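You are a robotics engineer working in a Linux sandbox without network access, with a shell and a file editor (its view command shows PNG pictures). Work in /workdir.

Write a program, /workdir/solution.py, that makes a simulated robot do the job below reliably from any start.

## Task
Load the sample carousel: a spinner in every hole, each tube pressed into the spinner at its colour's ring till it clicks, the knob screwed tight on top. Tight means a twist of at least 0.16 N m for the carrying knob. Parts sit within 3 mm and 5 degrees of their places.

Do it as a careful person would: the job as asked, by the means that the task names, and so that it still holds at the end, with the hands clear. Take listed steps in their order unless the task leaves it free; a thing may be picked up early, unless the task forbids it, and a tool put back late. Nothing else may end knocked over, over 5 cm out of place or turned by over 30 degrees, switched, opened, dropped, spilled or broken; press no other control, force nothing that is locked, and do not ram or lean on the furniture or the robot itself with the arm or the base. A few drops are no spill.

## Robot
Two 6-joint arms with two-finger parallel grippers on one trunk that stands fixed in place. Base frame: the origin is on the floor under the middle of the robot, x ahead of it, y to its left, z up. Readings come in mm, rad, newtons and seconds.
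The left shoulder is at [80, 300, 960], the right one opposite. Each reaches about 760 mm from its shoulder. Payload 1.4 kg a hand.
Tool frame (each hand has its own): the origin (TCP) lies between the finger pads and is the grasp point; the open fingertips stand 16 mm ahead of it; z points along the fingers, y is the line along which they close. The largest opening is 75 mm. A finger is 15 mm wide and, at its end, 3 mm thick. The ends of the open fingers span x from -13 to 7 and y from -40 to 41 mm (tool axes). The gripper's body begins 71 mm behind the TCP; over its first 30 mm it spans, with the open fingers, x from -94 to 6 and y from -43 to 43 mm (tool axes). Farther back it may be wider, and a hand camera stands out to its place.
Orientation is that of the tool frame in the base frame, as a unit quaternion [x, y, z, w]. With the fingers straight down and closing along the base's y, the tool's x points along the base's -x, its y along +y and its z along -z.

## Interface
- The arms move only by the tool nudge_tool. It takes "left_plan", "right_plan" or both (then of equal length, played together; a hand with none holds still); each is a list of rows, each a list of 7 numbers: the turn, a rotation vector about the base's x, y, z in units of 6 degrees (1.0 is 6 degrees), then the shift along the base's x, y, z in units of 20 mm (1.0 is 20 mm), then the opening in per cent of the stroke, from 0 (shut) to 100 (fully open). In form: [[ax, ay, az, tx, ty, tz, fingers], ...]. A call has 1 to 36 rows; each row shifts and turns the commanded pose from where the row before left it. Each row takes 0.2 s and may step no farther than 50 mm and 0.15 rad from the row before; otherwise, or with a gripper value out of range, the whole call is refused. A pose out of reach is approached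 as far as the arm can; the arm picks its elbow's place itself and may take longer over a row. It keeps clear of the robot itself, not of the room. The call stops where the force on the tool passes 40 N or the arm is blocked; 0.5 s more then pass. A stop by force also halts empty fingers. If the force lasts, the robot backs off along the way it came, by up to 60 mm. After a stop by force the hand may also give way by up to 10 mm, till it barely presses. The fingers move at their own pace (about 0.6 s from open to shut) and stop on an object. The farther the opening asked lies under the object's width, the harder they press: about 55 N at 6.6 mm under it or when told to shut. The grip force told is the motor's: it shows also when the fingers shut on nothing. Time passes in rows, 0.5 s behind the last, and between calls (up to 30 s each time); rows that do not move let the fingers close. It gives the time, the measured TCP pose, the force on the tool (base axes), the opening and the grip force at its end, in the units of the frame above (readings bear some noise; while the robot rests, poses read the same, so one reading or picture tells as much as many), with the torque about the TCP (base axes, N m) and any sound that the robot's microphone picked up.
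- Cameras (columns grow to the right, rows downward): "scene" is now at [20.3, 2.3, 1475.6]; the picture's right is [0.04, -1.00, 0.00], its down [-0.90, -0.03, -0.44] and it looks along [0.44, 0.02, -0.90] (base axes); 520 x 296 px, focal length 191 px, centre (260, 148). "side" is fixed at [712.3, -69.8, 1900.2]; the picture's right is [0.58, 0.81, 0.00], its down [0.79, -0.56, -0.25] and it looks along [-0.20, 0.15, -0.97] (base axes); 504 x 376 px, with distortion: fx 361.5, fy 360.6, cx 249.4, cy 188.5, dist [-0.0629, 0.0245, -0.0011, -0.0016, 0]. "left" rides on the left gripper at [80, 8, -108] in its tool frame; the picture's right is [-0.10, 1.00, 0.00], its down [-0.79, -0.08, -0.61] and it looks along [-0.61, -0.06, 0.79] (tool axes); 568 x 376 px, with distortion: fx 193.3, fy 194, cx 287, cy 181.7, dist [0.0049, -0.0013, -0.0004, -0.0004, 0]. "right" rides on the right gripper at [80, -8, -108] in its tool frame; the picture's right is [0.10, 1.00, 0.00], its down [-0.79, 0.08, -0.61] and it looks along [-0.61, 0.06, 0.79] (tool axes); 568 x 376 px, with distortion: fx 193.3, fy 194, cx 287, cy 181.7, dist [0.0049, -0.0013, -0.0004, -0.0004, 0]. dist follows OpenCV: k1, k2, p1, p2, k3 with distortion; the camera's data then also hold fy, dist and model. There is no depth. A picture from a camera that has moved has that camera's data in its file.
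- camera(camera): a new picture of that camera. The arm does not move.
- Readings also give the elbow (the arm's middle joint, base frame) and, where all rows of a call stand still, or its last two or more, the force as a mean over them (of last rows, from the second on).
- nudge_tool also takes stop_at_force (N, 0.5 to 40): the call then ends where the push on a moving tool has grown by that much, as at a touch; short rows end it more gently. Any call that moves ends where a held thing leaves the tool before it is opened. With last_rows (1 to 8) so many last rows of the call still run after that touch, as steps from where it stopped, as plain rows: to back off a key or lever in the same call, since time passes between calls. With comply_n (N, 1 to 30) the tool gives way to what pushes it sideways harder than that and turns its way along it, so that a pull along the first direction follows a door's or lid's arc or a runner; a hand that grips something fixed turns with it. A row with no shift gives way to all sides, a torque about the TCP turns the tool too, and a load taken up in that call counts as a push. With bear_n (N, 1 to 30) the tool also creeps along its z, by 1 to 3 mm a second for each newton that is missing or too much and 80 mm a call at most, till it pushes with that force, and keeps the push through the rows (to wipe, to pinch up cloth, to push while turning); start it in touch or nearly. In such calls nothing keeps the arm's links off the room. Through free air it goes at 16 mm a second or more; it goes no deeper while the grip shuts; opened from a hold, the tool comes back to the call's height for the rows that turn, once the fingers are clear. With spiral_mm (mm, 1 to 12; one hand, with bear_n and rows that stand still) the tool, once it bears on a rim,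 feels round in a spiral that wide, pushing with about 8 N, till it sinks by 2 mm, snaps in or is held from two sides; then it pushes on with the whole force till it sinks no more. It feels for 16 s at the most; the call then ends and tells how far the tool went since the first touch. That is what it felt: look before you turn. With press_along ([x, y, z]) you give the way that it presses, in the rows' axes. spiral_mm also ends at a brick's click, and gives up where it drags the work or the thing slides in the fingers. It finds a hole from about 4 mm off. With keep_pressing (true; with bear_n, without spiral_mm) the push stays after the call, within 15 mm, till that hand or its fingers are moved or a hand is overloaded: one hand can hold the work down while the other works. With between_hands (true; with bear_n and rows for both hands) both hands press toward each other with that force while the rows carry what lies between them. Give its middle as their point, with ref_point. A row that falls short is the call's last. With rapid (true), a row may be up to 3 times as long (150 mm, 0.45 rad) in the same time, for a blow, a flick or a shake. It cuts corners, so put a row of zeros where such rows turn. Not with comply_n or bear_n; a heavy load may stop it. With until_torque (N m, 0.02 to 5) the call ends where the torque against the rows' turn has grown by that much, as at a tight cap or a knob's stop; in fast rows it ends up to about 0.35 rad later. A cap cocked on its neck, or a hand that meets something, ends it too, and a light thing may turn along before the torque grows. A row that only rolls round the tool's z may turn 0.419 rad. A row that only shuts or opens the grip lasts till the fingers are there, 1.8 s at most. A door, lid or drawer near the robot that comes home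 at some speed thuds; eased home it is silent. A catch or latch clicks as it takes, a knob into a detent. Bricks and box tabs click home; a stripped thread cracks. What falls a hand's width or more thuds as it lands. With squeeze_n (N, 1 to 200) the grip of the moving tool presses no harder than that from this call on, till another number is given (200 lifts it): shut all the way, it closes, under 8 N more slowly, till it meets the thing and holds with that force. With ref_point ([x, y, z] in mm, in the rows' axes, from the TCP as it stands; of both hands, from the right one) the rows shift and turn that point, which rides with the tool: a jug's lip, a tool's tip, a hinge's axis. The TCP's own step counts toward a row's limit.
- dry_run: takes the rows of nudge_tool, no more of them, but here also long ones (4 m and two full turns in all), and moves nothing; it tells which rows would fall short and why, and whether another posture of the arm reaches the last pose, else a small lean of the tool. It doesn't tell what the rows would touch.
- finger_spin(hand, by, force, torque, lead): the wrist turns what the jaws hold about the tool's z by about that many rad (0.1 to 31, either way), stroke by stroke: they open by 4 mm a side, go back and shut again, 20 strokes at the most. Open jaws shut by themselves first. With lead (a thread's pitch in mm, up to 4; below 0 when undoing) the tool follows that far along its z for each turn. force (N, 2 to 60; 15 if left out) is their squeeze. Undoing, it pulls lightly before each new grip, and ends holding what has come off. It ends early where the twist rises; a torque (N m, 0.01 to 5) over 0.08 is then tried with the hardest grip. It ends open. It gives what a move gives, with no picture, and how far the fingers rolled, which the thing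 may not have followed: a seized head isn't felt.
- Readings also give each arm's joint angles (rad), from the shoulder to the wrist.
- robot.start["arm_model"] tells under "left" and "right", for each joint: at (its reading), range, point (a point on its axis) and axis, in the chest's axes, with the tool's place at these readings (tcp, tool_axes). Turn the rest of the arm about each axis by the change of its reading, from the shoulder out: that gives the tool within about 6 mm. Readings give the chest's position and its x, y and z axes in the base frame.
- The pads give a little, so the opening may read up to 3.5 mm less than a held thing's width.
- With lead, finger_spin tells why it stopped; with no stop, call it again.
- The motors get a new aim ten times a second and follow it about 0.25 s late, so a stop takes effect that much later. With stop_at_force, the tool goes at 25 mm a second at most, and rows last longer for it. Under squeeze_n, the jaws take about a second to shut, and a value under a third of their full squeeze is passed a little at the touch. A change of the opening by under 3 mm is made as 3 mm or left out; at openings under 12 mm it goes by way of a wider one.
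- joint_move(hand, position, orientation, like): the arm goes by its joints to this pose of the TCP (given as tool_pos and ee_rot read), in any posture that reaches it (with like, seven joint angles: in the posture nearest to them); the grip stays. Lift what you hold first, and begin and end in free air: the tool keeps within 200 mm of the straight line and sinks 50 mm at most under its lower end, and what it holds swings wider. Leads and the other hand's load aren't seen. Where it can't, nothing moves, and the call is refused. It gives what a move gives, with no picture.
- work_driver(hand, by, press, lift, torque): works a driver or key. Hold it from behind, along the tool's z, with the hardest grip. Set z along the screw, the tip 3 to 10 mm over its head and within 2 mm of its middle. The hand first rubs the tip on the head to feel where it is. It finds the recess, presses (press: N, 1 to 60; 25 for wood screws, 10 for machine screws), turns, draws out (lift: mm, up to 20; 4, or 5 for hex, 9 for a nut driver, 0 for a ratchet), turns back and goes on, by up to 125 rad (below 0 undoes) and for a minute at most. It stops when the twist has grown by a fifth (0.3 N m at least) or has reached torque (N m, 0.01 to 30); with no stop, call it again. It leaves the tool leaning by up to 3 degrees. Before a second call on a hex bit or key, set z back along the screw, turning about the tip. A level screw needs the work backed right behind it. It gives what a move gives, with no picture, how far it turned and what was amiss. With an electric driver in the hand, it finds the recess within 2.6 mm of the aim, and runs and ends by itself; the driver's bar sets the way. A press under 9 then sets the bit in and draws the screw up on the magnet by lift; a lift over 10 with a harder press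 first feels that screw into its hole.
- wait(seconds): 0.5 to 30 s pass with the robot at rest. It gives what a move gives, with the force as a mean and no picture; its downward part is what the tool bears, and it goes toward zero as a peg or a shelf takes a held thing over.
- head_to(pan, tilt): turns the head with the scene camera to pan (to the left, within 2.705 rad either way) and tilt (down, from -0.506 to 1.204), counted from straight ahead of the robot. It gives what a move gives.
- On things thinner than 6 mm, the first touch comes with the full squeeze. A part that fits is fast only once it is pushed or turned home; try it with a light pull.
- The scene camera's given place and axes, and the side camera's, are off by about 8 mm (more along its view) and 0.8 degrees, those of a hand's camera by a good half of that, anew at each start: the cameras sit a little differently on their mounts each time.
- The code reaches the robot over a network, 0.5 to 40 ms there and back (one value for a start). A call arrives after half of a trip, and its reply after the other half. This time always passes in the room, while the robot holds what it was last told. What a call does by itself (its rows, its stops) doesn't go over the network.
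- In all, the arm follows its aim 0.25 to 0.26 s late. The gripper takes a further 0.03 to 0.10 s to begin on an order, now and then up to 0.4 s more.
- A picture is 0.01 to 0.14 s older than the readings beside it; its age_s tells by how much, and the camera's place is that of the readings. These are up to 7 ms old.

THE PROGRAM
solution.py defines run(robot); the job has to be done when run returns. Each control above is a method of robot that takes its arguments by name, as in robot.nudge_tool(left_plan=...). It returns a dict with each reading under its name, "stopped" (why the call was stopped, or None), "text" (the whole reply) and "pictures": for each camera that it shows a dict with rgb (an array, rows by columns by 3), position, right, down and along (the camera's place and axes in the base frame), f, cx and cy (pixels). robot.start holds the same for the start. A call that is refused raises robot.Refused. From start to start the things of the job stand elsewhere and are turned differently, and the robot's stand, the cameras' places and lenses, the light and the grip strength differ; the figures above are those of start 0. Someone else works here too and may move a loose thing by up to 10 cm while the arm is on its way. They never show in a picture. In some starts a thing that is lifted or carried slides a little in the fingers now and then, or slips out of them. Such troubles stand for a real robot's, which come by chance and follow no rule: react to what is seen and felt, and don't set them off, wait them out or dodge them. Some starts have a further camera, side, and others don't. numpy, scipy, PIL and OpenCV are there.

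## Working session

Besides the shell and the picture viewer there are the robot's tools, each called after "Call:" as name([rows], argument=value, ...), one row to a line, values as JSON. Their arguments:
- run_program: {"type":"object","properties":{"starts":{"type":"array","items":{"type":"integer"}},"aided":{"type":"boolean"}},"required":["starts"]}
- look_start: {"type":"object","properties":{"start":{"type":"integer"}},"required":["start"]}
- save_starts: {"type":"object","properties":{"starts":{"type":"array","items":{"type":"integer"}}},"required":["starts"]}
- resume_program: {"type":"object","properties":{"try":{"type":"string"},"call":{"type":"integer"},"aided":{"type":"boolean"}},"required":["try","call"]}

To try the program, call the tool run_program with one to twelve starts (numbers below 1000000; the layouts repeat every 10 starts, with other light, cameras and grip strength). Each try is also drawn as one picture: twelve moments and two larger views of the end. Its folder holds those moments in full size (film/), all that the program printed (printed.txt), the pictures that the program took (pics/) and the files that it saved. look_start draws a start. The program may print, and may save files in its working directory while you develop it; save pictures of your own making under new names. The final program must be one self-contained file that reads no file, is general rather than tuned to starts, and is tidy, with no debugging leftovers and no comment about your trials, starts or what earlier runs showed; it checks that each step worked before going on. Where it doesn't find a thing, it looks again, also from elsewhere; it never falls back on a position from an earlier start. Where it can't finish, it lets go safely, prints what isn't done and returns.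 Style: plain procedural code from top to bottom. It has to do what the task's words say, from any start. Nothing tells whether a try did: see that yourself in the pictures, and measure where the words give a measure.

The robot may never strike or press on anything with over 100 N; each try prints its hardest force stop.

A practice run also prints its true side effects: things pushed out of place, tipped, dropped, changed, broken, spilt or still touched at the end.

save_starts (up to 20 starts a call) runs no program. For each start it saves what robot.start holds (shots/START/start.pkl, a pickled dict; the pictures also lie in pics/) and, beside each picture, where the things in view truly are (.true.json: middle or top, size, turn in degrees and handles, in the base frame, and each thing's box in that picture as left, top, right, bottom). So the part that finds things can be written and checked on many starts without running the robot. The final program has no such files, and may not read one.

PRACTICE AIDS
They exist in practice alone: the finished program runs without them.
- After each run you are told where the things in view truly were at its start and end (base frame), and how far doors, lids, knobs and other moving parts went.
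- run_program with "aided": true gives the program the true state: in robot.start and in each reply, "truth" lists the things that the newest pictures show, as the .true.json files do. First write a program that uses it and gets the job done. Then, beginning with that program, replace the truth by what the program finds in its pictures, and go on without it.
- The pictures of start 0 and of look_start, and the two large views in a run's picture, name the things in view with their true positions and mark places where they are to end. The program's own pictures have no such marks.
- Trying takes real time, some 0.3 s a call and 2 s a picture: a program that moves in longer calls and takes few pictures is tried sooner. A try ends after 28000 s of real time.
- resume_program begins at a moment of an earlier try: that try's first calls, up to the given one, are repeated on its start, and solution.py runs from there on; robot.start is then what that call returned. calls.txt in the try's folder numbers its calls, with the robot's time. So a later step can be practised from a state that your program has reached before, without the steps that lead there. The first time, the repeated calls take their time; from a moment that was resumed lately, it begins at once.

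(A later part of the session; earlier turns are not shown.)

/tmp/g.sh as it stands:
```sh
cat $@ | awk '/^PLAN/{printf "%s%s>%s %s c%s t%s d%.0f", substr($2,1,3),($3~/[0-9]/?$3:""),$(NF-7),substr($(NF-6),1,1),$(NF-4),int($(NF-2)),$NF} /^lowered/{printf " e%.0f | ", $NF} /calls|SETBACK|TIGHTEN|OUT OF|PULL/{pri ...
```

```bash
cd /workdir; cat src/p7_handle.py
```

```text
# ---------------------------------------------------------------- planning a transfer

TILTS = np.r_[12:33:7, 33:91:3] * DEG
ASIDES = np.arange(-70, 71, 7) * DEG
APPROACH, HOVER, GAP = 45.0, 30.0, 14.0
# How far a part may have slid and turned in the fingers during a long move.
SLIDE = np.array([1.5, 0.1, 1.5, 0.003, 0.04])
# Where a part is aimed, try after try: how far ahead of its mouth and to the left, in tolerances.
AIMS = ((0, 0), (0, 0), (-1.7, 0), (1.5, 0), (-0.8, 1.4), (-0.8, -1.4), (-3.2, 0), (0.9, 1.4), (0.9, -1.4))
# For each sort of part: the height on it at which it is gripped, its width there, the opening
# round it, the squeeze, and how far it is lifted to come clear of its rack.
GRIPS = {"spinner": SimpleNamespace(height=66.0, width=25.0, opening=42.0, squeeze=25, lift=62.0, tolerance=0.8, entry=6),
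         "tube": SimpleNamespace(height=151.0, width=12.0, opening=32.0, squeeze=25, lift=78.0, tolerance=0.45, entry=6),
         "knob": SimpleNamespace(height=24.0, width=35.0, opening=54.0, squeeze=25, lift=50.0, tolerance=0.6, entry=1)}


def grip_of(name):
    return GRIPS["tube" if name in TUBES else kind_of(name)]


def place_on(on, at, mouth, depth, slot=None):
    """A place for a part: the body that takes it, where its mouth is on that, and how deep the part sinks."""
    return SimpleNamespace(on=on, at=at, mouth=mouth, depth=depth, slot=slot, aside=np.zeros(3))


def bench_place(point):
    return place_on("bench", point[:2], 0, 0)


def place_for(s, name, hole):
    if name in SPINNERS:
        return place_on("carousel", HOLES[hole], PLATE_Z, STEM_LEN, hole)
    if name in TUBES:
        return place_on(spinner_at(s, hole), (0, 0), SPINNER_LEN, COLLAR_FOOT, hole)
    return place_on("carousel", (0, 0), STUD_Z, STUD_Z - POST_Z)


def place_of(s, name):
    """The place in its rack, or on the bench, where a part waits."""
    part = s.parts[name]
    if part.on in BLOCKS:
        return place_on(part.on, part.at[:2], BLOCKS[part.on][2], BLOCKS[part.on][2] - RACK_FLOOR)
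    return bench_place(point_on(s, name))


def settle(s, name, place):
    seat_part(s, name, place.on, [*place.at, place.mouth], [0.3, 0.3, 2, 0.012, 0.012], place.depth, slot=place.slot)


def spinner_at(s, hole):
    for name in SPINNERS:
        if name in s.parts and s.parts[name].on == "carousel" and s.parts[name].slot == hole:
            return name
    return None


def mouth_of(s, place):
    return point_on(s, place.on, place.mouth, place.at) + place.aside


def stances(s, hand, point):
    """The tool's axes for each tilt and each direction from which a hand may come at a point."""
    tilt, aside = combinations(TILTS, ASIDES)
    return tool_axes(bearing(point - s.arms[hand].points[0]) + aside, tilt)


def repeats(s, hand, what, rot):
    """A cost for each of the tool's axes that is like one with which a hand has just failed at the same thing."""
    return sum(1.5 * np.exp(-(length_of(turn_between(tried, rot)) / (10 * DEG)) ** 2)
               for key, tried in s.tried if key == (hand, what))


def strain(s, hand, tcp, rot, balls, things, wanted=None):
    """A cost for each pose that grows near the joints' limits and near obstacles."""
    q = joints_for(s, hand, np.broadcast_to(tcp, (len(rot), 3)), rot)
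    room, cost = room_of(s.arms[hand], q), np.full(len(rot), np.inf)
    ok = (room > 0.02) & (True if wanted is None else wanted)
    if ok.any():
        gap = clearance(s, hand, q[ok], balls, things)
        cost[ok] = (np.maximum(1 - room[ok] / 0.35, 0) ** 2 + 4 * np.maximum(1 - gap / 12, 0) ** 2
                    + np.where(gap < 2, np.inf, 0) + 0.25 * (q[ok, 4] - np.pi / 2) ** 2)
    return cost


def plan_transfer(s, hand, name, place):
    """The best way for a hand to take an upright part to its place, tilted alike at both ends.

    A nearly straight elbow at the mouth is shunned, as it makes the arm's small moves erratic, and
    so is a tilt that would no longer do if the part swung a little in the fingers.
    """
    grip = grip_of(name)
    things = obstacles(s, hand, [name])
    balls = hand_balls(s, hand, grip.opening, False)
    source, mouth = point_on(s, name, grip.height), mouth_of(s, place)
    takes, puts = stances(s, hand, source), stances(s, hand, mouth)
    if s.parts[name].on == hand:
        off = np.abs(np.arccos(-pose(s, name)[1][:, 2] @ true_tool(s, hand)[1][:, 2]) - TILTS)
        take = np.repeat(np.where(off == off.min(), 0, np.inf), len(ASIDES))
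    else:
        take = strain(s, hand, source, takes, balls, things) + repeats(s, hand, name, takes)
        for tcp in (source - APPROACH * takes[:, :, 2], source + grip.lift * UP):
            take += 0.5 * strain(s, hand, tcp, takes, balls, things, np.isfinite(take))
    hover = strain(s, hand, mouth + (grip.height + HOVER) * UP, puts, balls, things) + repeats(s, hand, "put", puts)
    elbow = joints_for(s, hand, np.tile(mouth + (grip.height + 5) * UP, (len(puts), 1)), puts)[:, 2]
    hover += np.maximum((52 * DEG - elbow) / (10 * DEG), 0) ** 2
    balls = hand_balls(s, hand, grip.width + 14, False)
    depths = np.linspace(min(place.depth - 2, 0.14 * place.depth + 5), place.depth - 2, 8)
    lowered = [hover]
    for depth in depths:
        lowered.append(strain(s, hand, mouth + (grip.height - depth) * UP, puts, balls, things,
                              np.isfinite(lowered[-1])))
    lowered = hover + np.array(lowered[1:]) + 0.025 * (place.depth - depths)[:, None]
    take, put_cost = (c.reshape(len(TILTS), -1) for c in (take, lowered.min(0)))
    swung = np.where(np.abs(TILTS[:, None] - TILTS) < 6.5 * DEG, put_cost.min(1), 0).max(1)
    total = take.min(1) + 0.7 * put_cost.min(1) + 0.3 * np.minimum(swung, 6) + 0.5 * (TILTS - 50 * DEG) ** 2
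    t = np.argmin(total)
    a, b = t * len(ASIDES) + take[t].argmin(), t * len(ASIDES) + put_cost[t].argmin()
    return SimpleNamespace(hand=hand, name=name, place=place, cost=total[t], take=takes[a], put=puts[b],
                           tilt=TILTS[t], depth=depths[lowered[:, b].argmin()])


def best_transfer(s, names, hole):
    """The plan for the easiest transfer of one of these parts; one in a hand, then near ones, come first."""
    choices = [(name, s.parts[name].on) for name in names if s.parts[name].on in HANDS] or sorted(
        ((name, hand) for name in names for hand in HANDS),
        key=lambda choice: length_of(point_on(s, choice[0]) - s.arms[choice[1]].points[1]))
    plans = []
    for name, hand in choices:
        plans.append(plan_transfer(s, hand, name, place_for(s, name, hole)))
        if plans[-1].cost < 1.2:
            break
    plan = min(plans, key=lambda plan: plan.cost)
    note("PLAN", plan.name, "to", hole, plan.hand, "cost", plan.cost, "tilt", plan.tilt / DEG, "depth", plan.depth)  #DEV
    if not np.isfinite(plan.cost):
        raise Setback(f"no hand can bring the {kind_of(plan.name)} to its place")
    return plan


# ---------------------------------------------------------------- taking a part

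def hold(s, hand, name, height):
    """Say that a part, where it is now, lies between a hand's pads."""
    tcp, rot = true_tool(s, hand)[:2]
    origin, axes, _ = pose(s, name)
    axis = unit(axes[:, 2] @ rot * [1, 0, 1])
    seat_part(s, name, hand, (origin + height * axes[:, 2] - tcp) @ rot * [1, 0, 1], [0.8, 0.3, 0.6, 0.01, 0.015],
              pivot=height, axes=np.column_stack([np.cross([0, 1, 0], axis), [0, 1, 0], axis]))


def holds(s, hand, name):
    return -5 < s.arms[hand].opening - grip_of(name).width < 3


def check_grip(s, hand, name):
    if not holds(s, hand, name):
        raise Setback(f"the {name} is not between the fingers")


def reach_round(s, hand, name, height, rot, tolerance):
    """Bring the open fingers, from close by, round a part at a height on it."""
    for _ in range(4):
        glide(s, hand, point_on(s, name, height), rot, step=9)
        expect(s, hand, name)
        miss = point_on(s, name, height) - true_tool(s, hand)[0]
        note("reach miss", miss @ rot)  #DEV
        if length_of(miss) < tolerance:
            return
        tolerance += 0.7
    raise Setback(f"the fingers did not get round the {name}")


def come_near(s, hand, name, height, back, rot, opening):
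    """Bring a hand to a pose some way back from a height on a part, and make sure that the part is there.

    Where that pose leaves little room, the hand first looks from farther off.
    """
    set_fingers(s, hand, opening)
    pose_at = lambda off: joints_for(s, hand, point_on(s, name, height) + off - back * rot[:, 2], rot)
    q = pose_at(np.outer([0, 20, 40, 60, 90], unit(UP - 0.5 * rot[:, 2])))
    gaps = clearance(s, hand, q, hand_balls(s, hand, opening, False), obstacles(s, hand, [name]))
    roomy = np.nonzero((gaps > 14) & (room_of(s.arms[hand], q) > 0.02))[0]
    if len(roomy) and roomy[0] > 0:
        go_first(s, hand, q[roomy[0]])
        expect(s, hand, name)
    go_first(s, hand, pose_at(0))
    expect(s, hand, name)


def take(s, plan):
    """Grip a part and lift it clear, unless the hand has it already."""
    hand, name, grip, rot = plan.hand, plan.name, grip_of(plan.name), plan.take
    if s.parts[name].on == hand:
        return
    s.tried.append(((hand, name), rot))
    before = lambda: point_on(s, name, grip.height) - APPROACH * rot[:, 2]
    make_room(s, hand, joints_for(s, hand, point_on(s, name, grip.height) + np.outer([0, grip.lift], UP), rot))
    come_near(s, hand, name, grip.height, APPROACH, rot, grip.opening)
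    if length_of(np.cross(before() - true_tool(s, hand)[0], rot[:, 2])) > 4:
        glide(s, hand, before(), rot)
    reach_round(s, hand, name, grip.height, rot, 2.5)
    set_fingers(s, hand, 0, grip.squeeze)
    note("gripped", s.arms[hand].opening, s.now[hand + "_grip_force"])  #DEV
    check_grip(s, hand, name)
    s.haunts[name] = plan.place, place_of(s, name)
    hold(s, hand, name, grip.height)
    rise(s, hand, grip.lift)
    check_grip(s, hand, name)
    loosen(s, name, SLIDE)
    look(s, hand)
    note("in hand", s.x[s.index[name]] / [1, 1, 1, DEG, DEG])  #DEV


# ---------------------------------------------------------------- setting a part in

def upright_at(s, hand, name, foot, rot):
    """The tool's pose, near the axes rot, that stands the part it holds upright on a point."""
    tcp, axes = true_tool(s, hand)[:2]
    origin, part_axes, _ = pose(s, name)
    rot = turn(np.cross(rot @ (part_axes[:, 2] @ axes), UP)) @ rot
    return foot + rot @ ((tcp - origin) @ axes), rot


def entry_miss(s, hand, name, mouth):
    """By how much a held part's foot would miss a mouth if the shoulder alone lowered it.

    Also gives how each joint moves that landing point, and the shoulder's turn per mm down.
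    """
    axes, points = true_tool(s, hand)[2:4]
    foot = point_on(s, name)
    moves = np.cross(axes, foot - points)
    slide, per_mm = moves[1] / moves[1, 2], -1 / moves[1, 2]
    miss = points[1] + turn(axes[1] * per_mm * (foot - mouth)[2]) @ (foot - points[1]) - mouth
    return (miss - slide * miss[2])[:2], (moves - np.outer(moves[:, 2], slide))[:, :2], per_mm


def steer(s, hand, name, place, tolerance):
    """Bring a held part's foot over its mouth by the wrist, in fading swings that beat its friction."""
    arm, wrist = s.arms[hand], np.array([0, 0, 0, 1, 1, 0])
    swings = np.array([2.2, -2.1, 2, -1.9, 1.8, -1.7, 1.6, -1.5, 1.4, -1.3, 1.2, -1.1, 1, 0, 0])
    aim = np.where(wrist, arm.q + arm.lag.mean(0), arm.aim)
    for _ in range(4):
        miss, moves, _ = entry_miss(s, hand, name, mouth_of(s, place))
        note("steer miss", miss, "gap", (point_on(s, name) - mouth_of(s, place))[2])  #DEV
        if length_of(miss) < tolerance or (point_on(s, name) - mouth_of(s, place))[2] < GAP - 7:
            break
        aim[3:5] += np.linalg.solve(moves[3:5].T, -miss)
        way = arm.way
        send(s, hand, aim + np.outer(swings, wrist * np.diff(LAG, axis=0)[0] / 2))
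        arm.way = np.where(wrist, way, arm.way)


def lower_by_shoulder(s, hand, name, mouth, depth):
    per_mm = entry_miss(s, hand, name, mouth)[2]
    q, drop = s.arms[hand].q, (point_on(s, name) - mouth)[2] + depth
    follow(s, hand, between(q, q + [0, per_mm * drop, 0, 0, 0, 0], 3), free=False)


def pose_over(s, plan, height):
    """The tool's pose that holds a plan's part upright at a height over its mouth."""
    return upright_at(s, plan.hand, plan.name, mouth_of(s, plan.place) + height * UP, plan.put)


def watch(s, plan, side):
    """Set the other hand's camera where it sees the mouth and the part, across a bearing; gives its own."""
    name, watcher, mouth = plan.name, other(plan.hand), mouth_of(s, plan.place)
    busy = [joints_for(s, plan.hand, *pose_over(s, plan, height))
            for height in (HOVER + 10, -plan.depth / 2, -plan.depth - 45)]
    rim = level(np.arange(6) * np.pi / 3) * 14 - (8 if name in TUBES else 0) * UP
    sights = mouth + np.vstack([rim, np.outer(np.linspace(0.1, 0.85, 5) * grip_of(name).height, UP)])
    busy.append(s.arms[plan.hand].q)
    set_fingers(s, watcher, OPEN)
    goal, azimuth = viewpoint(s, watcher, mouth + 15 * UP, sights, [160, 190, 225, 270, 320, 390, 470],
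                              np.array([22, 14, 30, 38, 46]) * DEG, [side], busy,
                              [name, plan.place.on] if name in TUBES else [name])
    travel(s, watcher, goal)
    return azimuth


def line_up(s, plan):
    """Watch a held part and move it till it stands upright just over its mouth."""
    hand, name, tolerance = plan.hand, plan.name, grip_of(plan.name).tolerance
    for attempt in range(14):
        check_grip(s, hand, name)
        loosen(s, name, [0.2, 0.05, 0.2, 0.002, 0.003])
        look(s, hand)
        expect(s, other(hand), plan.place.on)
        mouth = mouth_of(s, plan.place)
        miss, gap = length_of(entry_miss(s, hand, name, mouth)[0]), (point_on(s, name) - mouth)[2]
        lean = length_of(pose(s, name)[1][:2, 2])
        note("line up: miss", entry_miss(s, hand, name, mouth)[0], "gap", gap, "lean", lean / DEG, "in hand", s.x[s.index[name]] / [1, 1, 1, DEG, DEG])  #DEV
        if miss < (1.4 + 0.07 * attempt) * tolerance and 2 < gap < GAP + 9 and lean < 2 * DEG:
            return
        if miss > 5 or not GAP - 5 < gap < GAP + 8 or lean > 1.5 * DEG:
            glide(s, hand, *pose_over(s, plan, GAP))
        steer(s, hand, name, plan.place, tolerance)
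    raise Setback(f"the {name} could not be lined up")


def foot_in(s, plan):
    """Look with both hands where a held part's foot is, from its mouth and in its own axes."""
    loosen(s, plan.name, SLIDE / 2)
    look(s, plan.hand)
    look(s, other(plan.hand))
    foot, axes, _ = pose(s, plan.name)
    along = (foot - mouth_of(s, plan.place)) @ axes
    note("ENTER", along, "F", s.now[plan.hand + "_ft_force"], "in hand", s.x[s.index[plan.name]] / [1, 1, 1, DEG, DEG])  #DEV
    return along


def enter(s, plan):
    """Lower a lined-up part a little way into its mouth; tells whether it went in."""
    hand, name, grip, mouth = plan.hand, plan.name, grip_of(plan.name), mouth_of(s, plan.place)
    for _ in range(4):
        lower_by_shoulder(s, hand, name, mouth, 5)
        note("lowered to", point_on(s, name) - mouth, entry_miss(s, hand, name, mouth)[0], s.arms[hand].q[2] / DEG)  #DEV
        if (point_on(s, name) - mouth)[2] < -1:
            break
        if length_of(entry_miss(s, hand, name, mouth)[0]) > 3 * grip.tolerance:
            return False
    for attempt in range(3):
        glide(s, hand, *pose_over(s, plan, -min(2 * grip.entry + 2, plan.depth)), step=4, free=False)
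        along = foot_in(s, plan)
        if along[2] < -grip.entry and length_of(along[:2]) < 3.5:
            return True
        if length_of(along[:2]) > 3.5 or along[2] > -2 and attempt > 0:
            break
    return False


def set_in(s, plan):
    """Carry a held part to its place and start it into the mouth there, aiming round about it if it misses."""
    hand, name, place = plan.hand, plan.name, plan.place
    s.tried.append(((hand, "put"), plan.put))
    if place.on != "bench":
        expect(s, other(hand), place.on)
    go_first(s, hand, joints_for(s, hand, *pose_over(s, plan, HOVER)))
    if place.on == "bench":
        return
    ahead = bearing(plan.put[:, 2])
    side = watch(s, plan, ahead)
    for attempt, aim in enumerate(AIMS):
        place.aside = turn(ahead * UP) @ [*aim, 0] * grip_of(name).tolerance
        loosen(s, name, SLIDE)
        line_up(s, plan)
        if attempt in ((0, 1, 4, 7) if name in TUBES else (1, 2, 6)):
            side = watch(s, plan, side)
            line_up(s, plan)
        if enter(s, plan):
            return
        rise(s, hand, max(GAP - (point_on(s, name) - mouth_of(s, place))[2], 8))
    raise Setback(f"the {name} did not go in")


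def let_sink(s, plan):
    """Lower a part that has entered as far as the hand can go, and let go of it."""
    hand, name, place = plan.hand, plan.name, plan.place
    with suppress(Setback):
        for _ in range(3):
            if (point_on(s, name) - mouth_of(s, place))[2] > np.clip(0.2 * plan.depth, 0, 4) - plan.depth:
                glide(s, hand, *pose_over(s, plan, -plan.depth), step=5, free=False)
    note("LOWERED", point_on(s, name) - mouth_of(s, place), "of", plan.depth, s.now[hand + "_ft_force"])  #DEV
    set_fingers(s, hand, grip_of(name).width + 14)
    settle(s, name, place)
    rise(s, hand, 28)


def check_seat(s, name):
    if not seen_from_around(s, name):
        del s.parts[name]
        raise Setback(f"the {name} does not sit in its place")


# ---------------------------------------------------------------- pressing a tube home

STIFFNESS = np.array([80.0, 80.0, 80.0, 10.0, 10.0, 10.0])
PRESS_FORCES = (11.5, 14, 17, 21)
# The heights at which a tube that stands in its spinner can be gripped, each with a cost.
PRESS_GRIPS = ((152.0, 0.0), (177.0, 0.7))


def plan_press(s, name):
    """The best hand, grip and stance for pushing a tube down, with the push's command clear of the trunk."""
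    plans = []
    for hand in HANDS:
        things, balls = obstacles(s, hand, [name]), hand_balls(s, hand, 26, False)
        above = point_on(s, name, TUBE_LEN + 30)
        rot = stances(s, hand, above)
        over = 0.5 * strain(s, hand, above, rot, balls, things) + repeats(s, hand, name, rot)
        for height, cost in PRESS_GRIPS:
            cost = cost + over + strain(s, hand, point_on(s, name, height - 3), rot, balls, things, np.isfinite(over))
            cost += 0.5 * (np.arccos(-rot[:, 2, 2]) - 40 * DEG) ** 2
            plans += [SimpleNamespace(hand=hand, cost=cost[k], rot=rot[k], height=height)
                      for k in np.nonzero(np.isfinite(cost))[0]]
    for plan in sorted(plans, key=lambda plan: plan.cost):
        q = joints_for(s, plan.hand, point_on(s, name, plan.height), plan.rot)
        plan.postures = np.array([q, *[push_aim(s, plan.hand, q, force) for force in PRESS_FORCES]])
        balls = hand_balls(s, plan.hand, 12, False)
        if clearance(s, plan.hand, plan.postures[:-1], balls, trunk_of(s, plan.hand)).min() > 10:
            return plan
    raise Setback(f"no hand can press the {name}")


def push_aim(s, hand, q, force):
    """The joint command that makes the soft arm, held at the posture q, push straight down."""
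    arm = s.arms[hand]
    tcp, _, axes, points = forward(arm, q)
    torque = np.cross(axes, points - tcp)[:, 2] / 1000
    friction = np.clip(torque / 0.05, -1, 1) * np.diff(lag_at(arm, q), axis=0)[0] / 2
    return q + lag_at(arm, q).mean(0) + friction * min(force / 3, 1) + force * torque / STIFFNESS


def press(s, name):
    """Push a tube that stands in its spinner down, harder each time, till it clicks."""
    plan = plan_press(s, name)
    hand, arm = plan.hand, s.arms[plan.hand]
    note("PRESS", name, hand, plan.cost, plan.height, np.arccos(-plan.rot[2, 2]) / DEG)  #DEV
    s.tried.append(((hand, name), plan.rot))
    make_room(s, hand, plan.postures)
    come_near(s, hand, name, TUBE_LEN + 30, 0, plan.rot, 26)
    if length_of((point_on(s, name, TUBE_LEN) - true_tool(s, hand)[0])[:2]) > 4:
        glide(s, hand, point_on(s, name, TUBE_LEN + 30), plan.rot)
    reach_round(s, hand, name, plan.height, plan.rot, 2)
    set_fingers(s, hand, 0, 30)
    if not 3 < arm.opening < 15:
        raise Setback(f"the {name} is not between the fingers")
    q, start = arm.q, len(s.heard)
    clicked = lambda: "snap" in " ".join(s.heard[start:])
    for force in PRESS_FORCES:
        top = push_aim(s, hand, q, force)
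        try:
            send(s, hand, [*np.linspace(arm.aim, top, 5)[1:], top, top, *np.linspace(top, push_aim(s, hand, q, 0), 5)])
        except Setback:
            break
        note("push", force, clicked(), (arm.q - q) / DEG, "opening", arm.opening, forward(arm, arm.q)[0] - forward(arm, q)[0])  #DEV
        if clicked():
            break
    set_fingers(s, hand, 26)
    rise(s, hand, TUBE_LEN + 25 - plan.height)
    if not clicked():
        raise Setback(f"the {name} did not click")
```

```bash
cd /workdir; cat src/p8_knob.py src/p9_run.py src/devhooks.py
```

```text
# ---------------------------------------------------------------- screwing the knob on

# The twist, in N m, that has to be read for the knob to count as tight; it allows for the joints' friction.
TIGHT_TWIST = 0.3


def widest_stroke(s, hand, tilts, heights):
    """The tilt, and the first and last bearing, of a hand's longest clockwise turn at heights over the post."""
    things = obstacles(s, hand, ["knob"])
    balls = hand_balls(s, hand, GRIPS["knob"].opening, False)
    post = point_on(s, "carousel", POST_Z)
    bearings = bearing(post - s.arms[hand].points[0]) + np.arange(66, -67, -3) * DEG
    strokes = []
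    for tilt in tilts:
        rot = tool_axes(bearings, np.full(len(bearings), tilt))
        free = sum(strain(s, hand, post + height * UP, rot, balls, things) for height in heights) < 1.3
        ends = np.diff(np.r_[0, free, 0]).nonzero()[0].reshape(-1, 2) - [0, 1]
        strokes += [SimpleNamespace(hand=hand, tilt=tilt, first=bearings[a], last=bearings[b], merit=(
            bearings[a] - bearings[b] - 0.6 * tilt - repeats(s, hand, "stroke", rot[a]))) for a, b in ends if b > a + 5]
    return max(strokes, key=lambda stroke: stroke.merit, default=None)


def stroke_postures(s, stroke, height, bearings):
    bearings = np.linspace(*bearings, int(abs(bearings[1] - bearings[0]) / (8 * DEG)) + 2)
    return joints_for(s, stroke.hand, point_on(s, "carousel", POST_Z + height),
                      tool_axes(bearings, np.full(len(bearings), stroke.tilt)))


def carousel_turn(s, watcher):
    """How far the carousel has turned clockwise, by the camera of a hand that stands still."""
    before = yaw_of(s, "carousel")
    loosen(s, "carousel", [2.5, 2.5, 0.05])
    look(s, watcher)
    return before - yaw_of(s, "carousel")


def twist(s, hand, angle, pieces=1):
    """Turn the knob clockwise, piece by piece, and let go; tells whether it resisted.

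    A knob that takes the carousel along with it resists too, whatever twist is read.
    """
    arm, stud = s.arms[hand], point_on(s, "carousel", STUD_Z)
    tcp, rot = true_tool(s, hand)[:2]
    shares = np.linspace(0, 1, pieces * (int(angle / pieces / (7 * DEG)) + 1) + 1)[1:]
    turns, dragged = turn(np.outer(-shares * angle, UP)), 0
    for path in np.split(joints_for(s, hand, stud + turns @ (tcp - stud) - np.outer(shares, UP), turns @ rot), pieces):
        follow(s, hand, path[:max(np.cumprod(room_of(arm, path) > -0.05).sum(), 1)], free=False, ease=0, learn=False)
        torque = s.now[hand + "_wrist_torque"][2]
        dragged += carousel_turn(s, other(hand))
        note("piece", s.now[hand + "_wrist_torque"], "F", s.now[hand + "_ft_force"], "dragged", dragged / DEG, s.x[s.index["carousel"]][:2], "open", arm.opening, "short", forward(arm, path[-1])[0] - forward(arm, arm.q)[0], (path[-1] - arm.q) / DEG)  #DEV
        resisted = torque > TIGHT_TWIST or dragged > 2.5 * DEG
        if resisted:
            break
    send(s, hand, [arm.q + lag_at(arm, arm.q).mean(0)] * 2)
    set_fingers(s, hand, GRIPS["knob"].opening)
    return resisted


def knob_height(s):
    return (point_on(s, "knob") - point_on(s, "carousel", POST_Z))[2]


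def start_knob(s):
    """Set the knob on the stud and give it a first turn."""
    if s.parts["knob"].on != "carousel":
        plan = best_transfer(s, ["knob"], None)
        stroke = widest_stroke(s, plan.hand, [plan.tilt], (25, 66))
        sweep = 15 * DEG
        if stroke:
            sweep = 0.75 ** (1 + sum(what == "put" for (_, what), _ in s.tried)) * (stroke.first - stroke.last)
            plan.put = tool_axes(stroke.last + sweep, plan.tilt)
        take(s, plan)
        set_in(s, plan)
        seat_part(s, "knob", "carousel", [0, 0, STUD_Z - 2.5], [0.3, 0.3, 1.5, 0.01, 0.01])
        twist(s, plan.hand, sweep)
        rise(s, plan.hand, 25)
    check_seat(s, "knob")


def oversee(s, watcher, busy):
    """Set a hand's camera where it sees the whole carousel, clear of the other arm's busy postures."""
    sights = top_points(s, "carousel")
    set_fingers(s, watcher, OPEN)
    travel(s, watcher, viewpoint(s, watcher, sights.mean(0), sights, [320, 380, 450, 550], np.array([28, 18, 38, 48]) * DEG,
                                 busy=[*busy, s.arms[other(watcher)].q], ignore=carried_by(s, "carousel"))[0])
    expect(s, watcher, "carousel")


def screw_down(s, stroke):
    """Turn the knob stroke by stroke, till it resists in two grips running.

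    Till it is nearly down, the grip is so light that it would slip rather than force the thread.
    """
    hand, grip, first = stroke.hand, GRIPS["knob"], tool_axes(stroke.first, stroke.tilt)
    height = lambda: knob_height(s) + grip.height
    sweep, postures = stroke.first - stroke.last, stroke_postures(s, stroke, height(), (stroke.first, stroke.last))
    note("TIGHTEN", hand, stroke.tilt / DEG, sweep / DEG)  #DEV
    s.tried.append(((hand, "stroke"), first))
    fold(s, other(hand), busy=postures)
    come_near(s, hand, "knob", 52, 0, first, grip.opening)
    oversee(s, other(hand), postures)
    for count in range(int(9 * 2 * np.pi / sweep)):
        loosen(s, "knob", [0.05, 0.05, 0.5, 0.001, 0.001])
        look(s, other(hand))
        expect(s, hand, "knob")
        for _ in range(3):
            centre = point_on(s, "carousel", POST_Z + height())
            if length_of(centre - true_tool(s, hand)[0]) > 3.5:
                glide(s, hand, centre, first, step=8)
        nearly_down = knob_height(s) < 2.5 or count * sweep > 5 * 2 * np.pi
        set_fingers(s, hand, 0, 26 if nearly_down else 12)
        check_grip(s, hand, "knob")
        resisted = twist(s, hand, sweep, int(sweep / (18 * DEG)) if nearly_down else 1)
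        s.resisted = s.resisted + 1 if resisted and nearly_down else 0
        note("STROKE", "height", knob_height(s), "resisted", resisted, "carousel", s.x[s.index["carousel"]] / [1, 1, DEG])  #DEV
        if s.resisted == 2:
            return rise(s, hand, 30)
        if s.arms[hand].calls > 8:
            retake_command(s, hand)
        gone = wrap(stroke.first - bearing(true_tool(s, hand)[1][:, 2]))
        follow(s, hand, stroke_postures(s, stroke, height(), (stroke.first - gone, stroke.first))[1:])
    raise Setback("the knob did not come tight")


def tighten_knob(s):
    """Screw the knob tight, and make sure that it then sits on the post."""
    if s.resisted < 2:
        strokes = [widest_stroke(s, hand, TILTS[::2], (20, 50)) for hand in HANDS]
        if not any(strokes):
            raise Setback("no hand can turn the knob")
        screw_down(s, max(filter(None, strokes), key=lambda stroke: stroke.merit))
    loosen(s, "knob", [0.05, 0.05, 0.5, 0.001, 0.001])
    check_seat(s, "knob")
    note("KNOB", knob_height(s))  #DEV
    if knob_height(s) > 2.5:
        raise Setback("the knob sticks before it is down")


# ---------------------------------------------------------------- after a setback

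TRIES = 8


def find_again(s, name):
    """Look for a stand, or a part on the bench, that isn't where it was."""
    origin, rot, _ = pose(s, name)
    put(s, name, origin[:2], bearing(rot[:, 0]), (40, 40, 0.3))
    hands = sorted(HANDS, key=lambda hand: length_of(true_tool(s, hand)[0] - origin))
    if not any(recognise(s, hand, photograph(s, hand), name, 140) for hand in hands):
        confirm(s, name, overview(s, [name])[name])
    s.doubted.discard(name)


def find_lost(s, name):
    """Look for a part that has got away: in the place it was bound for, where it came from, or on the bench."""
    for place in s.haunts[name]:
        if place.on == "bench":
            confirm(s, name, overview(s, [name])[name])
        else:
            settle(s, name, place)
        if seen_from_around(s, name):
            return
    del s.parts[name]
    raise Setback(f"the {name} got away and was not found")


def free_hand(s, hand):
    """Open a hand that holds no part, and lift it clear of things."""
    arm = s.arms[hand]
    for name in carried_by(s, hand):
        if not holds(s, hand, name):
            del s.parts[name]
    if not carried_by(s, hand) and arm.order < 5:
        set_fingers(s, hand, min(arm.opening + 18, OPEN))
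    for _ in range(5):
        if clearance(s, hand, arm.q, hand_balls(s, hand, arm.opening, True), obstacles(s, hand))[0] < 8:
            rise(s, hand, 35)


def resting_places(s, name):
    """Where a part in a hand can be put back: the free slots of its rack, or its spot on the bench."""
    home = s.haunts[name][1]
    if home.on not in BLOCKS:
        return [home]
    taken = [part.at[:2] for part in s.parts.values() if part.on == home.on]
    return [place_on(home.on, slot, home.mouth, home.depth) for slot in SLOTS
            if all(length_of(slot - at) > 1 for at in taken)]


def put_back(s, hand):
    """Take the part in a hand back to where it came from."""
    for name in carried_by(s, hand):
        plan = min((plan_transfer(s, hand, name, place) for place in resting_places(s, name)), key=lambda plan: plan.cost)
        note("PUT BACK", name, plan.place.at, plan.cost, plan.tilt / DEG, plan.depth)  #DEV
        if not np.isfinite(plan.cost):
            raise Setback(f"the {name} cannot be put back")
        s.haunts[name] = s.haunts[name][0], plan.place
        set_in(s, plan)
        let_sink(s, plan)
        check_seat(s, name)


def recover(s):
    """Get the hands free and apart, and find again what has been moved or has got away.

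    A part that lies in the fingers so that it can hardly be set in is put back, to be taken anew.
    """
    for hand in HANDS:
        free_hand(s, hand)
    for hand in sorted(HANDS, key=lambda hand: len(carried_by(s, hand))):
        if arm_gap(s, hand, s.arms[hand].q)[0] < 0:
            fold(s, hand)
    for name in sorted(s.doubted):
        find_again(s, name)
    for name in sorted(s.haunts.keys() - s.parts.keys()):
        find_lost(s, name)
    for hand in HANDS:
        if any(plan_transfer(s, hand, name, s.haunts[name][0]).cost > 6 for name in carried_by(s, hand)):
            put_back(s, hand)


def persist(s, step, *arguments):
    """Do a step, and after a setback take stock and try it again in another way."""
    s.tried = []
    for attempt in range(TRIES):
        try:
            if attempt or s.doubted:
                recover(s)
            return step(s, *arguments)
        except Setback as setback:
            note("SETBACK", step.__name__, arguments, setback, "\n" + _tb.format_exc())  #DEV
            snapshot(s, "setback")  #DEV
            if attempt == TRIES - 1:
                raise


# ---------------------------------------------------------------- the job

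def load(s, names, hole):
    plan = best_transfer(s, names, hole)
    take(s, plan)
    set_in(s, plan)
    let_sink(s, plan)


def load_spinner(s, hole):
    if not spinner_at(s, hole):
        load(s, [name for name in SPINNERS if root_of(s, name) != "carousel"], hole)
    check_seat(s, spinner_at(s, hole))


def load_tube(s, hole):
    if root_of(s, TUBES[hole]) != "carousel":
        load(s, [TUBES[hole]], hole)
    check_seat(s, TUBES[hole])


def steps_of(s):
    """The job's steps in their order, each with its name; far holes come first, while the way to them is free."""
    middle, colours = point_on(s, "carousel") * [1, 1, 0], list(COLOURS)
    holes = sorted(range(len(HOLES)), key=lambda hole: -point_on(s, "carousel", 0, HOLES[hole]) @ middle)
    steps = [(f"set a spinner at the {colours[hole]} ring", load_spinner, hole) for hole in holes]
    for hole in holes:
        steps += [(f"set the {TUBES[hole]} in", load_tube, hole), (f"press the {TUBES[hole]} home", press, TUBES[hole])]
    return steps + [("set the knob on", start_knob), ("tighten the knob", tighten_knob)]


def run(robot):
    robot = Logged(robot)  #DEV
    s = new_state(robot)
    steps = [("find the things and load the carousel",)]
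    try:
        lift_hands(s)
        persist(s, survey)
        steps = steps_of(s)
        while steps:
            persist(s, *steps[0][1:])
            snapshot(s, "done")  #DEV
            steps.pop(0)
        print("The carousel is loaded and its knob is tight.")
    except Setback as setback:
        note("FAILED", setback, _tb.format_exc())  #DEV
        print(f"Stopped, as {setback}. Not done:", "; ".join(step[0] for step in steps))
    s.doubted, s.haunts = set(), {name: places for name, places in s.haunts.items() if name in s.parts}
    for hand in HANDS:
        try:
            free_hand(s, hand)
            persist(s, put_back, hand)
            persist(s, fold, hand)
        except Setback as setback:
            print(f"The {hand} arm is not cleared away, as {setback}.")


import pickle as _pickle, time as _time, os as _os, traceback as _tb
np.set_printoptions(precision=2, suppress=True, linewidth=250)
_T0 = _time.time()
_CALLS = [0]
_LOG = [None]
def note(*words):
    if _LOG[0] is not None:
        print("[%d %.0fs]" % (_CALLS[0], _time.time() - _T0), *[("%.2f" % w if isinstance(w, float) else w) for w in words], file=_LOG[0], flush=True)
    elif _os.environ.get("NOTE"):
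        print(*[("%.2f" % w if isinstance(w, float) else w) for w in words])
def brief(result):
    return " ".join("%s:%.2f/%d" % (str(k).replace(" tube", "T").replace("spinner ", "S"), *v) for k, v in result.items() if v[1] >= 8)
def snapshot(s, tag):
    if _LOG[0] is None:
        return
    d = {k: v for k, v in vars(s).items() if k not in ("robot", "shown")}
    d["now"] = {k: v for k, v in s.now.items() if k != "pictures"}
    _os.makedirs("snap", exist_ok=True)
    _pickle.dump(d, open("snap/%04d_%s.pkl" % (_CALLS[0], tag), "wb"))
class Logged:
    def __init__(self, robot):
        self.r = robot
        self.start, self.Refused = robot.start, robot.Refused
        _LOG[0] = open("log.txt", "w")
        self.f = open("calls.pkl", "wb")
    def __getattr__(self, name):
        def call(**kw):
            o = getattr(self.r, name)(**kw)
            _CALLS[0] += 1
            _pickle.dump((_CALLS[0], name, kw, {k: v for k, v in o.items() if k != "pictures"}), self.f); self.f.flush()
            known = ("clock", "left_", "right_", "left joints", "right joints", "chest", "head pan")
            extra = [l for l in o.get("text", "").split("\n") if l.strip() and not l.startswith(known)]
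            if name != "camera" and (extra or o.get("stopped")):
                note("TEXT", name, o.get("stopped"), extra)
            return o
        return call
def resumed(robot, path):
    s = SimpleNamespace(**_pickle.load(open(path, "rb")))
    s.robot = Logged(robot)
    _CALLS[0] = int(_os.path.basename(path)[:4])
    if "left_tool_pos" in robot.start:
        s.now = robot.start
    return s
def truth(s, cam, *names):
    o = s.robot.camera(camera=cam); snapshot(s, cam)
    for t in (o.get("truth") or []):
        if any(n in t["name"] for n in names):
            note("TRUE", {k: v for k, v in t.items() if k not in ("box", "size")})
    return o["pictures"][cam]
def friction_note(s, hand, start, path, aims, way):
    if _LOG[0] is not None:
        with open("friction.pkl", "ab") as f:
            _pickle.dump(dict(hand=hand, start=start, path=np.array(path), aim=aims[-1], way=way, q=s.arms[hand].q, lever=true_tool(s, hand)[4]), f)
```

```bash
cd /workdir; sleep 60; sh /tmp/g.sh /tmp/mA.txt; echo; sh /tmp/g.sh /tmp/mB.txt; tail -3 /tmp/mA.txt /tmp/mB.txt | cut -c1-200
```

```text
spi8>3 l c0.75 t66 d39 e60 | spi5>4 r c0.80 t69 d39 e63 | spi7>2 l c0.37 t48 d39 e67 | spi6>5 l c0.89 t69 d39 e51 | spi4>1 l c0.34 t51 d39 e91 | spi3>6 l c0.38 t51 d39 e67 | spi2>0 l c0.40 t48 d39 e92 | spi1>7 l c0.32 t51 d39 e88 | gre>3 l c2.53 t90 d124 e75 | whi>4 r c1.09 t75 d124 e58 | yel>2 l c0.48 t60 d124 e65 | pur>5 r c1.09 t63 d124 e65 | blu>1 r c0.68 t66 d124 e61 | ora>6 r c0.46 t54 d124 e67 | red>0 r c0.47 t57 d124 e66 | bla>7 r c0.46 t54 d124 e72 | kno>None l c0.22 t51 d8 e62 | TIGHTEN left 72.00 126.00
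0 calls 791 rows 5580 36s
spi8>3 l c1.15 t69 d18 e52 | spi5>4 r c3.58 t69 d12 e44 | spi7>2 l c0.36 t57 d39 e68 | spi6>5 r c0.38 t66 d39 e71 | spi4>1 l c0.34 t51 d39 e78 | spi3>6 l c0.38 t60 d39 e68 | spi2>0 l c0.38 t48 d39 e80 | spi1>7 l c0.32 t51 d39 e75 | gre>3 l c1.19 t87 d124 e54 | whi>4 r c2.57 t87 d124 e43 | yel>2 l c0.52 t69 d124 e68 | pur>5 l c2.45 t81 d74 e47 | blu>1 r c0.82 t78 d124 e63 | 
spi8>3 l c1.16 t69 d39 e52 | spi5>4 r c1.78 t69 d12 e50 | spi7>2 l c0.38 t54 d39 e68 | spi6>5 l c0.89 t69 d39 e53 | spi4>1 l c0.35 t51 d39 e83 | spi3>6 l c0.39 t54 d39 e68 | spi2>0 l c0.40 t48 d39 e87 | spi1>7 l c0.32 t51 d39 e84 | gre>3 r c4.96 t87 d25 e47 | whi>4 r c1.68 t84 d124 e52 | yel>2 l c0.50 t66 d124 e67 | pur>5 l c1.17 t90 d124SETBACK load_tube (5,) no free way for the right arm 
pur>5 l c2.43 t90 d124SETBACK load_tube (5,) no free way for the right arm 
pur>5 l c3.17 t90 d25 e82 | blu>1 r c0.80 t78 d124 e61 | ora>6 r c0.49 t63 d124 e69 | red>0 r c0.50 t66 d124 e65 | bla>7 r c0.48 t60 d124 e67 | kno>None l c0.49 t51 d8 e55 | TIGHTEN left 78.00 126.00
4 calls 828 rows 5791 48s
spi5>4 r c3.72 t69 d12 e40 | spi7>3 l c1.11 t69 d39 e51 | spi6>5 r c0.36 t66 d39 e72 | spi8>2 l c0.36 t57 d39 e68 | spi4>6 l c0.39 t60 d39 e64 | spi3>1 l c0.38 t48 d39 e73 | spi2>7 l c0.40 t48 d39 e66 | spi1>0 l c0.32 t51 d39 e84 | whi>4 r c2.65 t84 d58 e53 | gre>3 l c1.07 t87 d124 e61 | tail: option used in invalid context -- 3
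```

```bash
cd /workdir; grep -A14 SETBACK /tmp/mB.txt | grep -v '\^\^' | cut -c1-170 | head -50; grep -B8 -m1 SETBACK /tmp/mB.txt | cut -c1-200
```

```text
SETBACK load_tube (5,) no free way for the right arm 
Traceback (most recent call last):
  File "sol", line 2183, in persist
  File "sol", line 2208, in load_tube
  File "sol", line 2196, in load
  File "sol", line 1858, in set_in
  File "sol", line 1787, in watch
  File "sol", line 1081, in travel
  File "sol", line 951, in route
sol.Setback: no free way for the right arm

PLAN purple tube to 5 left cost 2.43 tilt 90.00 depth 123.55
look right blackT:0.80/60 blueT:0.80/60 carousel:0.80/60 greenT:0.80/60 knob:0.80/60 orangeT:0.80/60 purpleT:0.80/60 redT:0.80/60 S1:0.80/60 S2:0.80/60 S3:0.80/60 S4:0.80
follow left n 4 move [  1.12   6.41 -15.49   9.48   8.16   0.02] miss [ 0.01 -0.   -0.   -0.01 -0.   -0.02] mm [-0.05 -0.06  0.08]
view right az 80.00 dist 270 dip 14.00 aside -0.55 hidden 0.00
--
SETBACK load_tube (5,) no free way for the right arm 
Traceback (most recent call last):
  File "sol", line 2183, in persist
  File "sol", line 2208, in load_tube
  File "sol", line 2196, in load
  File "sol", line 1858, in set_in
  File "sol", line 1787, in watch
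  File "sol", line 1081, in travel
  File "sol", line 951, in route
sol.Setback: no free way for the right arm

PLAN purple tube to 5 left cost 3.17 tilt 90.00 depth 24.88
look right blackT:0.80/60 blueT:0.80/60 carousel:0.80/60 greenT:0.80/60 knob:0.80/60 orangeT:0.80/60 purpleT:0.80/60 redT:0.80/60 S1:0.80/60 S2:0.80/60 S3:0.80/60 S4:0.80
follow left n 11 move [-12.79 -21.01  33.32 -11.87 -61.82   0.  ] miss [-0.01 -0.01  0.01 -0.   -0.01 -0.  ] mm [-0.01  0.04  0.  ]
view right az 60.00 dist 270 dip 22.00 aside 0.00 hidden 0.00
line up: miss [-1.71  1.55] gap 30.06 lean 0.02 in hand [0. 0. 0. 0. 0.]
follow left n 2 move [ 0.    0.25  3.2  -3.43  0.    0.02] miss [-0.    0.    0.   -0.   -0.   -0.02] mm [ 0.02  0.04 -0.01]
steer miss [-0.97  0.92] gap 13.93
steer miss [ 0.01 -0.02] gap 15.12
look left blackT:0.80/60 blueT:0.80/60 carousel:0.80/60 greenT:0.80/60 knob:0.80/60 orangeT:0.80/60 purpleT:0.80/60 redT:0.80/60 S1:0.80/60 S2:0.80/60 S3:0.80/60 S4:0.80/60 S5:0.80/60 S6:0.80/60 S7:0.
look right blackT:0.80/60 blueT:0.80/60 carousel:0.80/60 greenT:0.80/60 knob:0.80/60 orangeT:0.80/60 purpleT:0.80/60 redT:0.80/60 S1:0.80/60 S2:0.80/60 S3:0.80/60 S4:0.80/60 S5:0.80/60 S6:0.80/60 S7:0
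line up: miss [ 0.01 -0.02] gap 15.12 lean 0.37 in hand [0. 0. 0. 0. 0.]
view right az 10.00 dist 470 dip 22.00 aside -0.55 hidden 0.00
SETBACK load_tube (5,) no free way for the right arm 
```

```bash
cd /workdir; grep -h "PLAN.*tube" runs/02[345]*/log.txt | awk '{print int($NF)}' | sort -n | uniq -c; grep -H "PLAN.*tube" runs/02[345]*/log.txt | awk '$NF<100' | cut -c1-120; grep -H "PLAN green\|PLAN purple\|PLAN white" runs/02[345]*4/log.txt | cut -c1-120;  sh /tmp/g.sh /tmp/mA.txt | tail -n +3; echo; sh /tmp/g.sh /tmp/mB.txt | tail -n +5; cat runs/025_start5[0-9]/log.txt | grep -i "heard" | sed 's/.*TEXT//' | sort | uniq -c | sort -rn | head
```

```text
      1 24
      2 41
      1 57
      1 74
     61 123
runs/025_start50/log.txt:[311 940s] PLAN green tube to 3 right cost 2.45 tilt 72.00 depth 74.22
runs/025_start57/log.txt:[303 941s] PLAN green tube to 3 right cost 2.94 tilt 84.00 depth 41.33
runs/025_start58/log.txt:[297 924s] PLAN green tube to 3 right cost 3.12 tilt 84.00 depth 41.33
runs/025_start61/log.txt:[314 964s] PLAN green tube to 3 right cost 7.19 tilt 90.00 depth 24.88
runs/025_start61/log.txt:[367 1136s] PLAN white tube to 4 left cost 2.31 tilt 78.00 depth 57.77
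spi8>3 l c1.15 t69 d18 e52 | spi5>4 r c3.58 t69 d12 e44 | spi7>2 l c0.36 t57 d39 e68 | spi6>5 r c0.38 t66 d39 e71 | spi4>1 l c0.34 t51 d39 e78 | spi3>6 l c0.38 t60 d39 e68 | spi2>0 l c0.38 t48 d39 e80 | spi1>7 l c0.32 t51 d39 e75 | gre>3 l c1.19 t87 d124 e54 | whi>4 r c2.57 t87 d124 e43 | yel>2 l c0.52 t69 d124 e68 | pur>5 l c2.45 t81 d74 e47 | blu>1 r c0.82 t78 d124 e63 | ora>6 r c0.49 t63 d124 e66 | red>0 r c0.50 t66 d124 e66 | bla>7 r c0.48 t60 d124 e67 | kno>None l c2.01 t51 d8 e47 | TIGHTEN left 78.00 120.00
1 calls 792 rows 5686 45s
spi6>3 l c1.09 t69 d45 e52 | spi5>4 r c1.18 t69 d12 e52 | spi8>2 l c0.47 t51 d39 e63 | spi1>5 r c0.41 t60 d39 e69 | spi7>1 l c0.32 t48 d39 e79 | spi4>6 l c0.38 t57 d39 e68 | spi3>0 l c0.36 t45 d39 e80 | spi2>7 l c0.32 t51 d39 e80 | 
spi5>4 r c3.72 t69 d12 e40 | spi7>3 l c1.11 t69 d39 e51 | spi6>5 r c0.36 t66 d39 e72 | spi8>2 l c0.36 t57 d39 e68 | spi4>6 l c0.39 t60 d39 e64 | spi3>1 l c0.38 t48 d39 e73 | spi2>7 l c0.40 t48 d39 e66 | spi1>0 l c0.32 t51 d39 e84 | whi>4 r c2.65 t84 d58 e53 | gre>3 l c1.07 t87 d124 e61 | pur>5 l c6.28 t84 d41 e63 | yel>2 l c0.52 t69 d124 e68 | ora>6 r c0.49 t63 d124 e67 | blu>1 r c0.56 t75 d124 e64 | bla>7 r c0.48 t60 d124 e69 | red>0 r c0.49 t63 d124 e65 | kno>None l c2.13 t51 d8 e44 | TIGHTEN left 78.00 114.00
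6 calls 808 rows 5407 41s
spi6>3 l c0.92 t60 d39 e47 | spi5>4 r c0.78 t69 d45 e48 | spi7>2 l c0.34 t51 d39 e73 | spi8>5 l c1.10 t60 d18 e55 |      48  nudge_tool None ['heard: snap']
```

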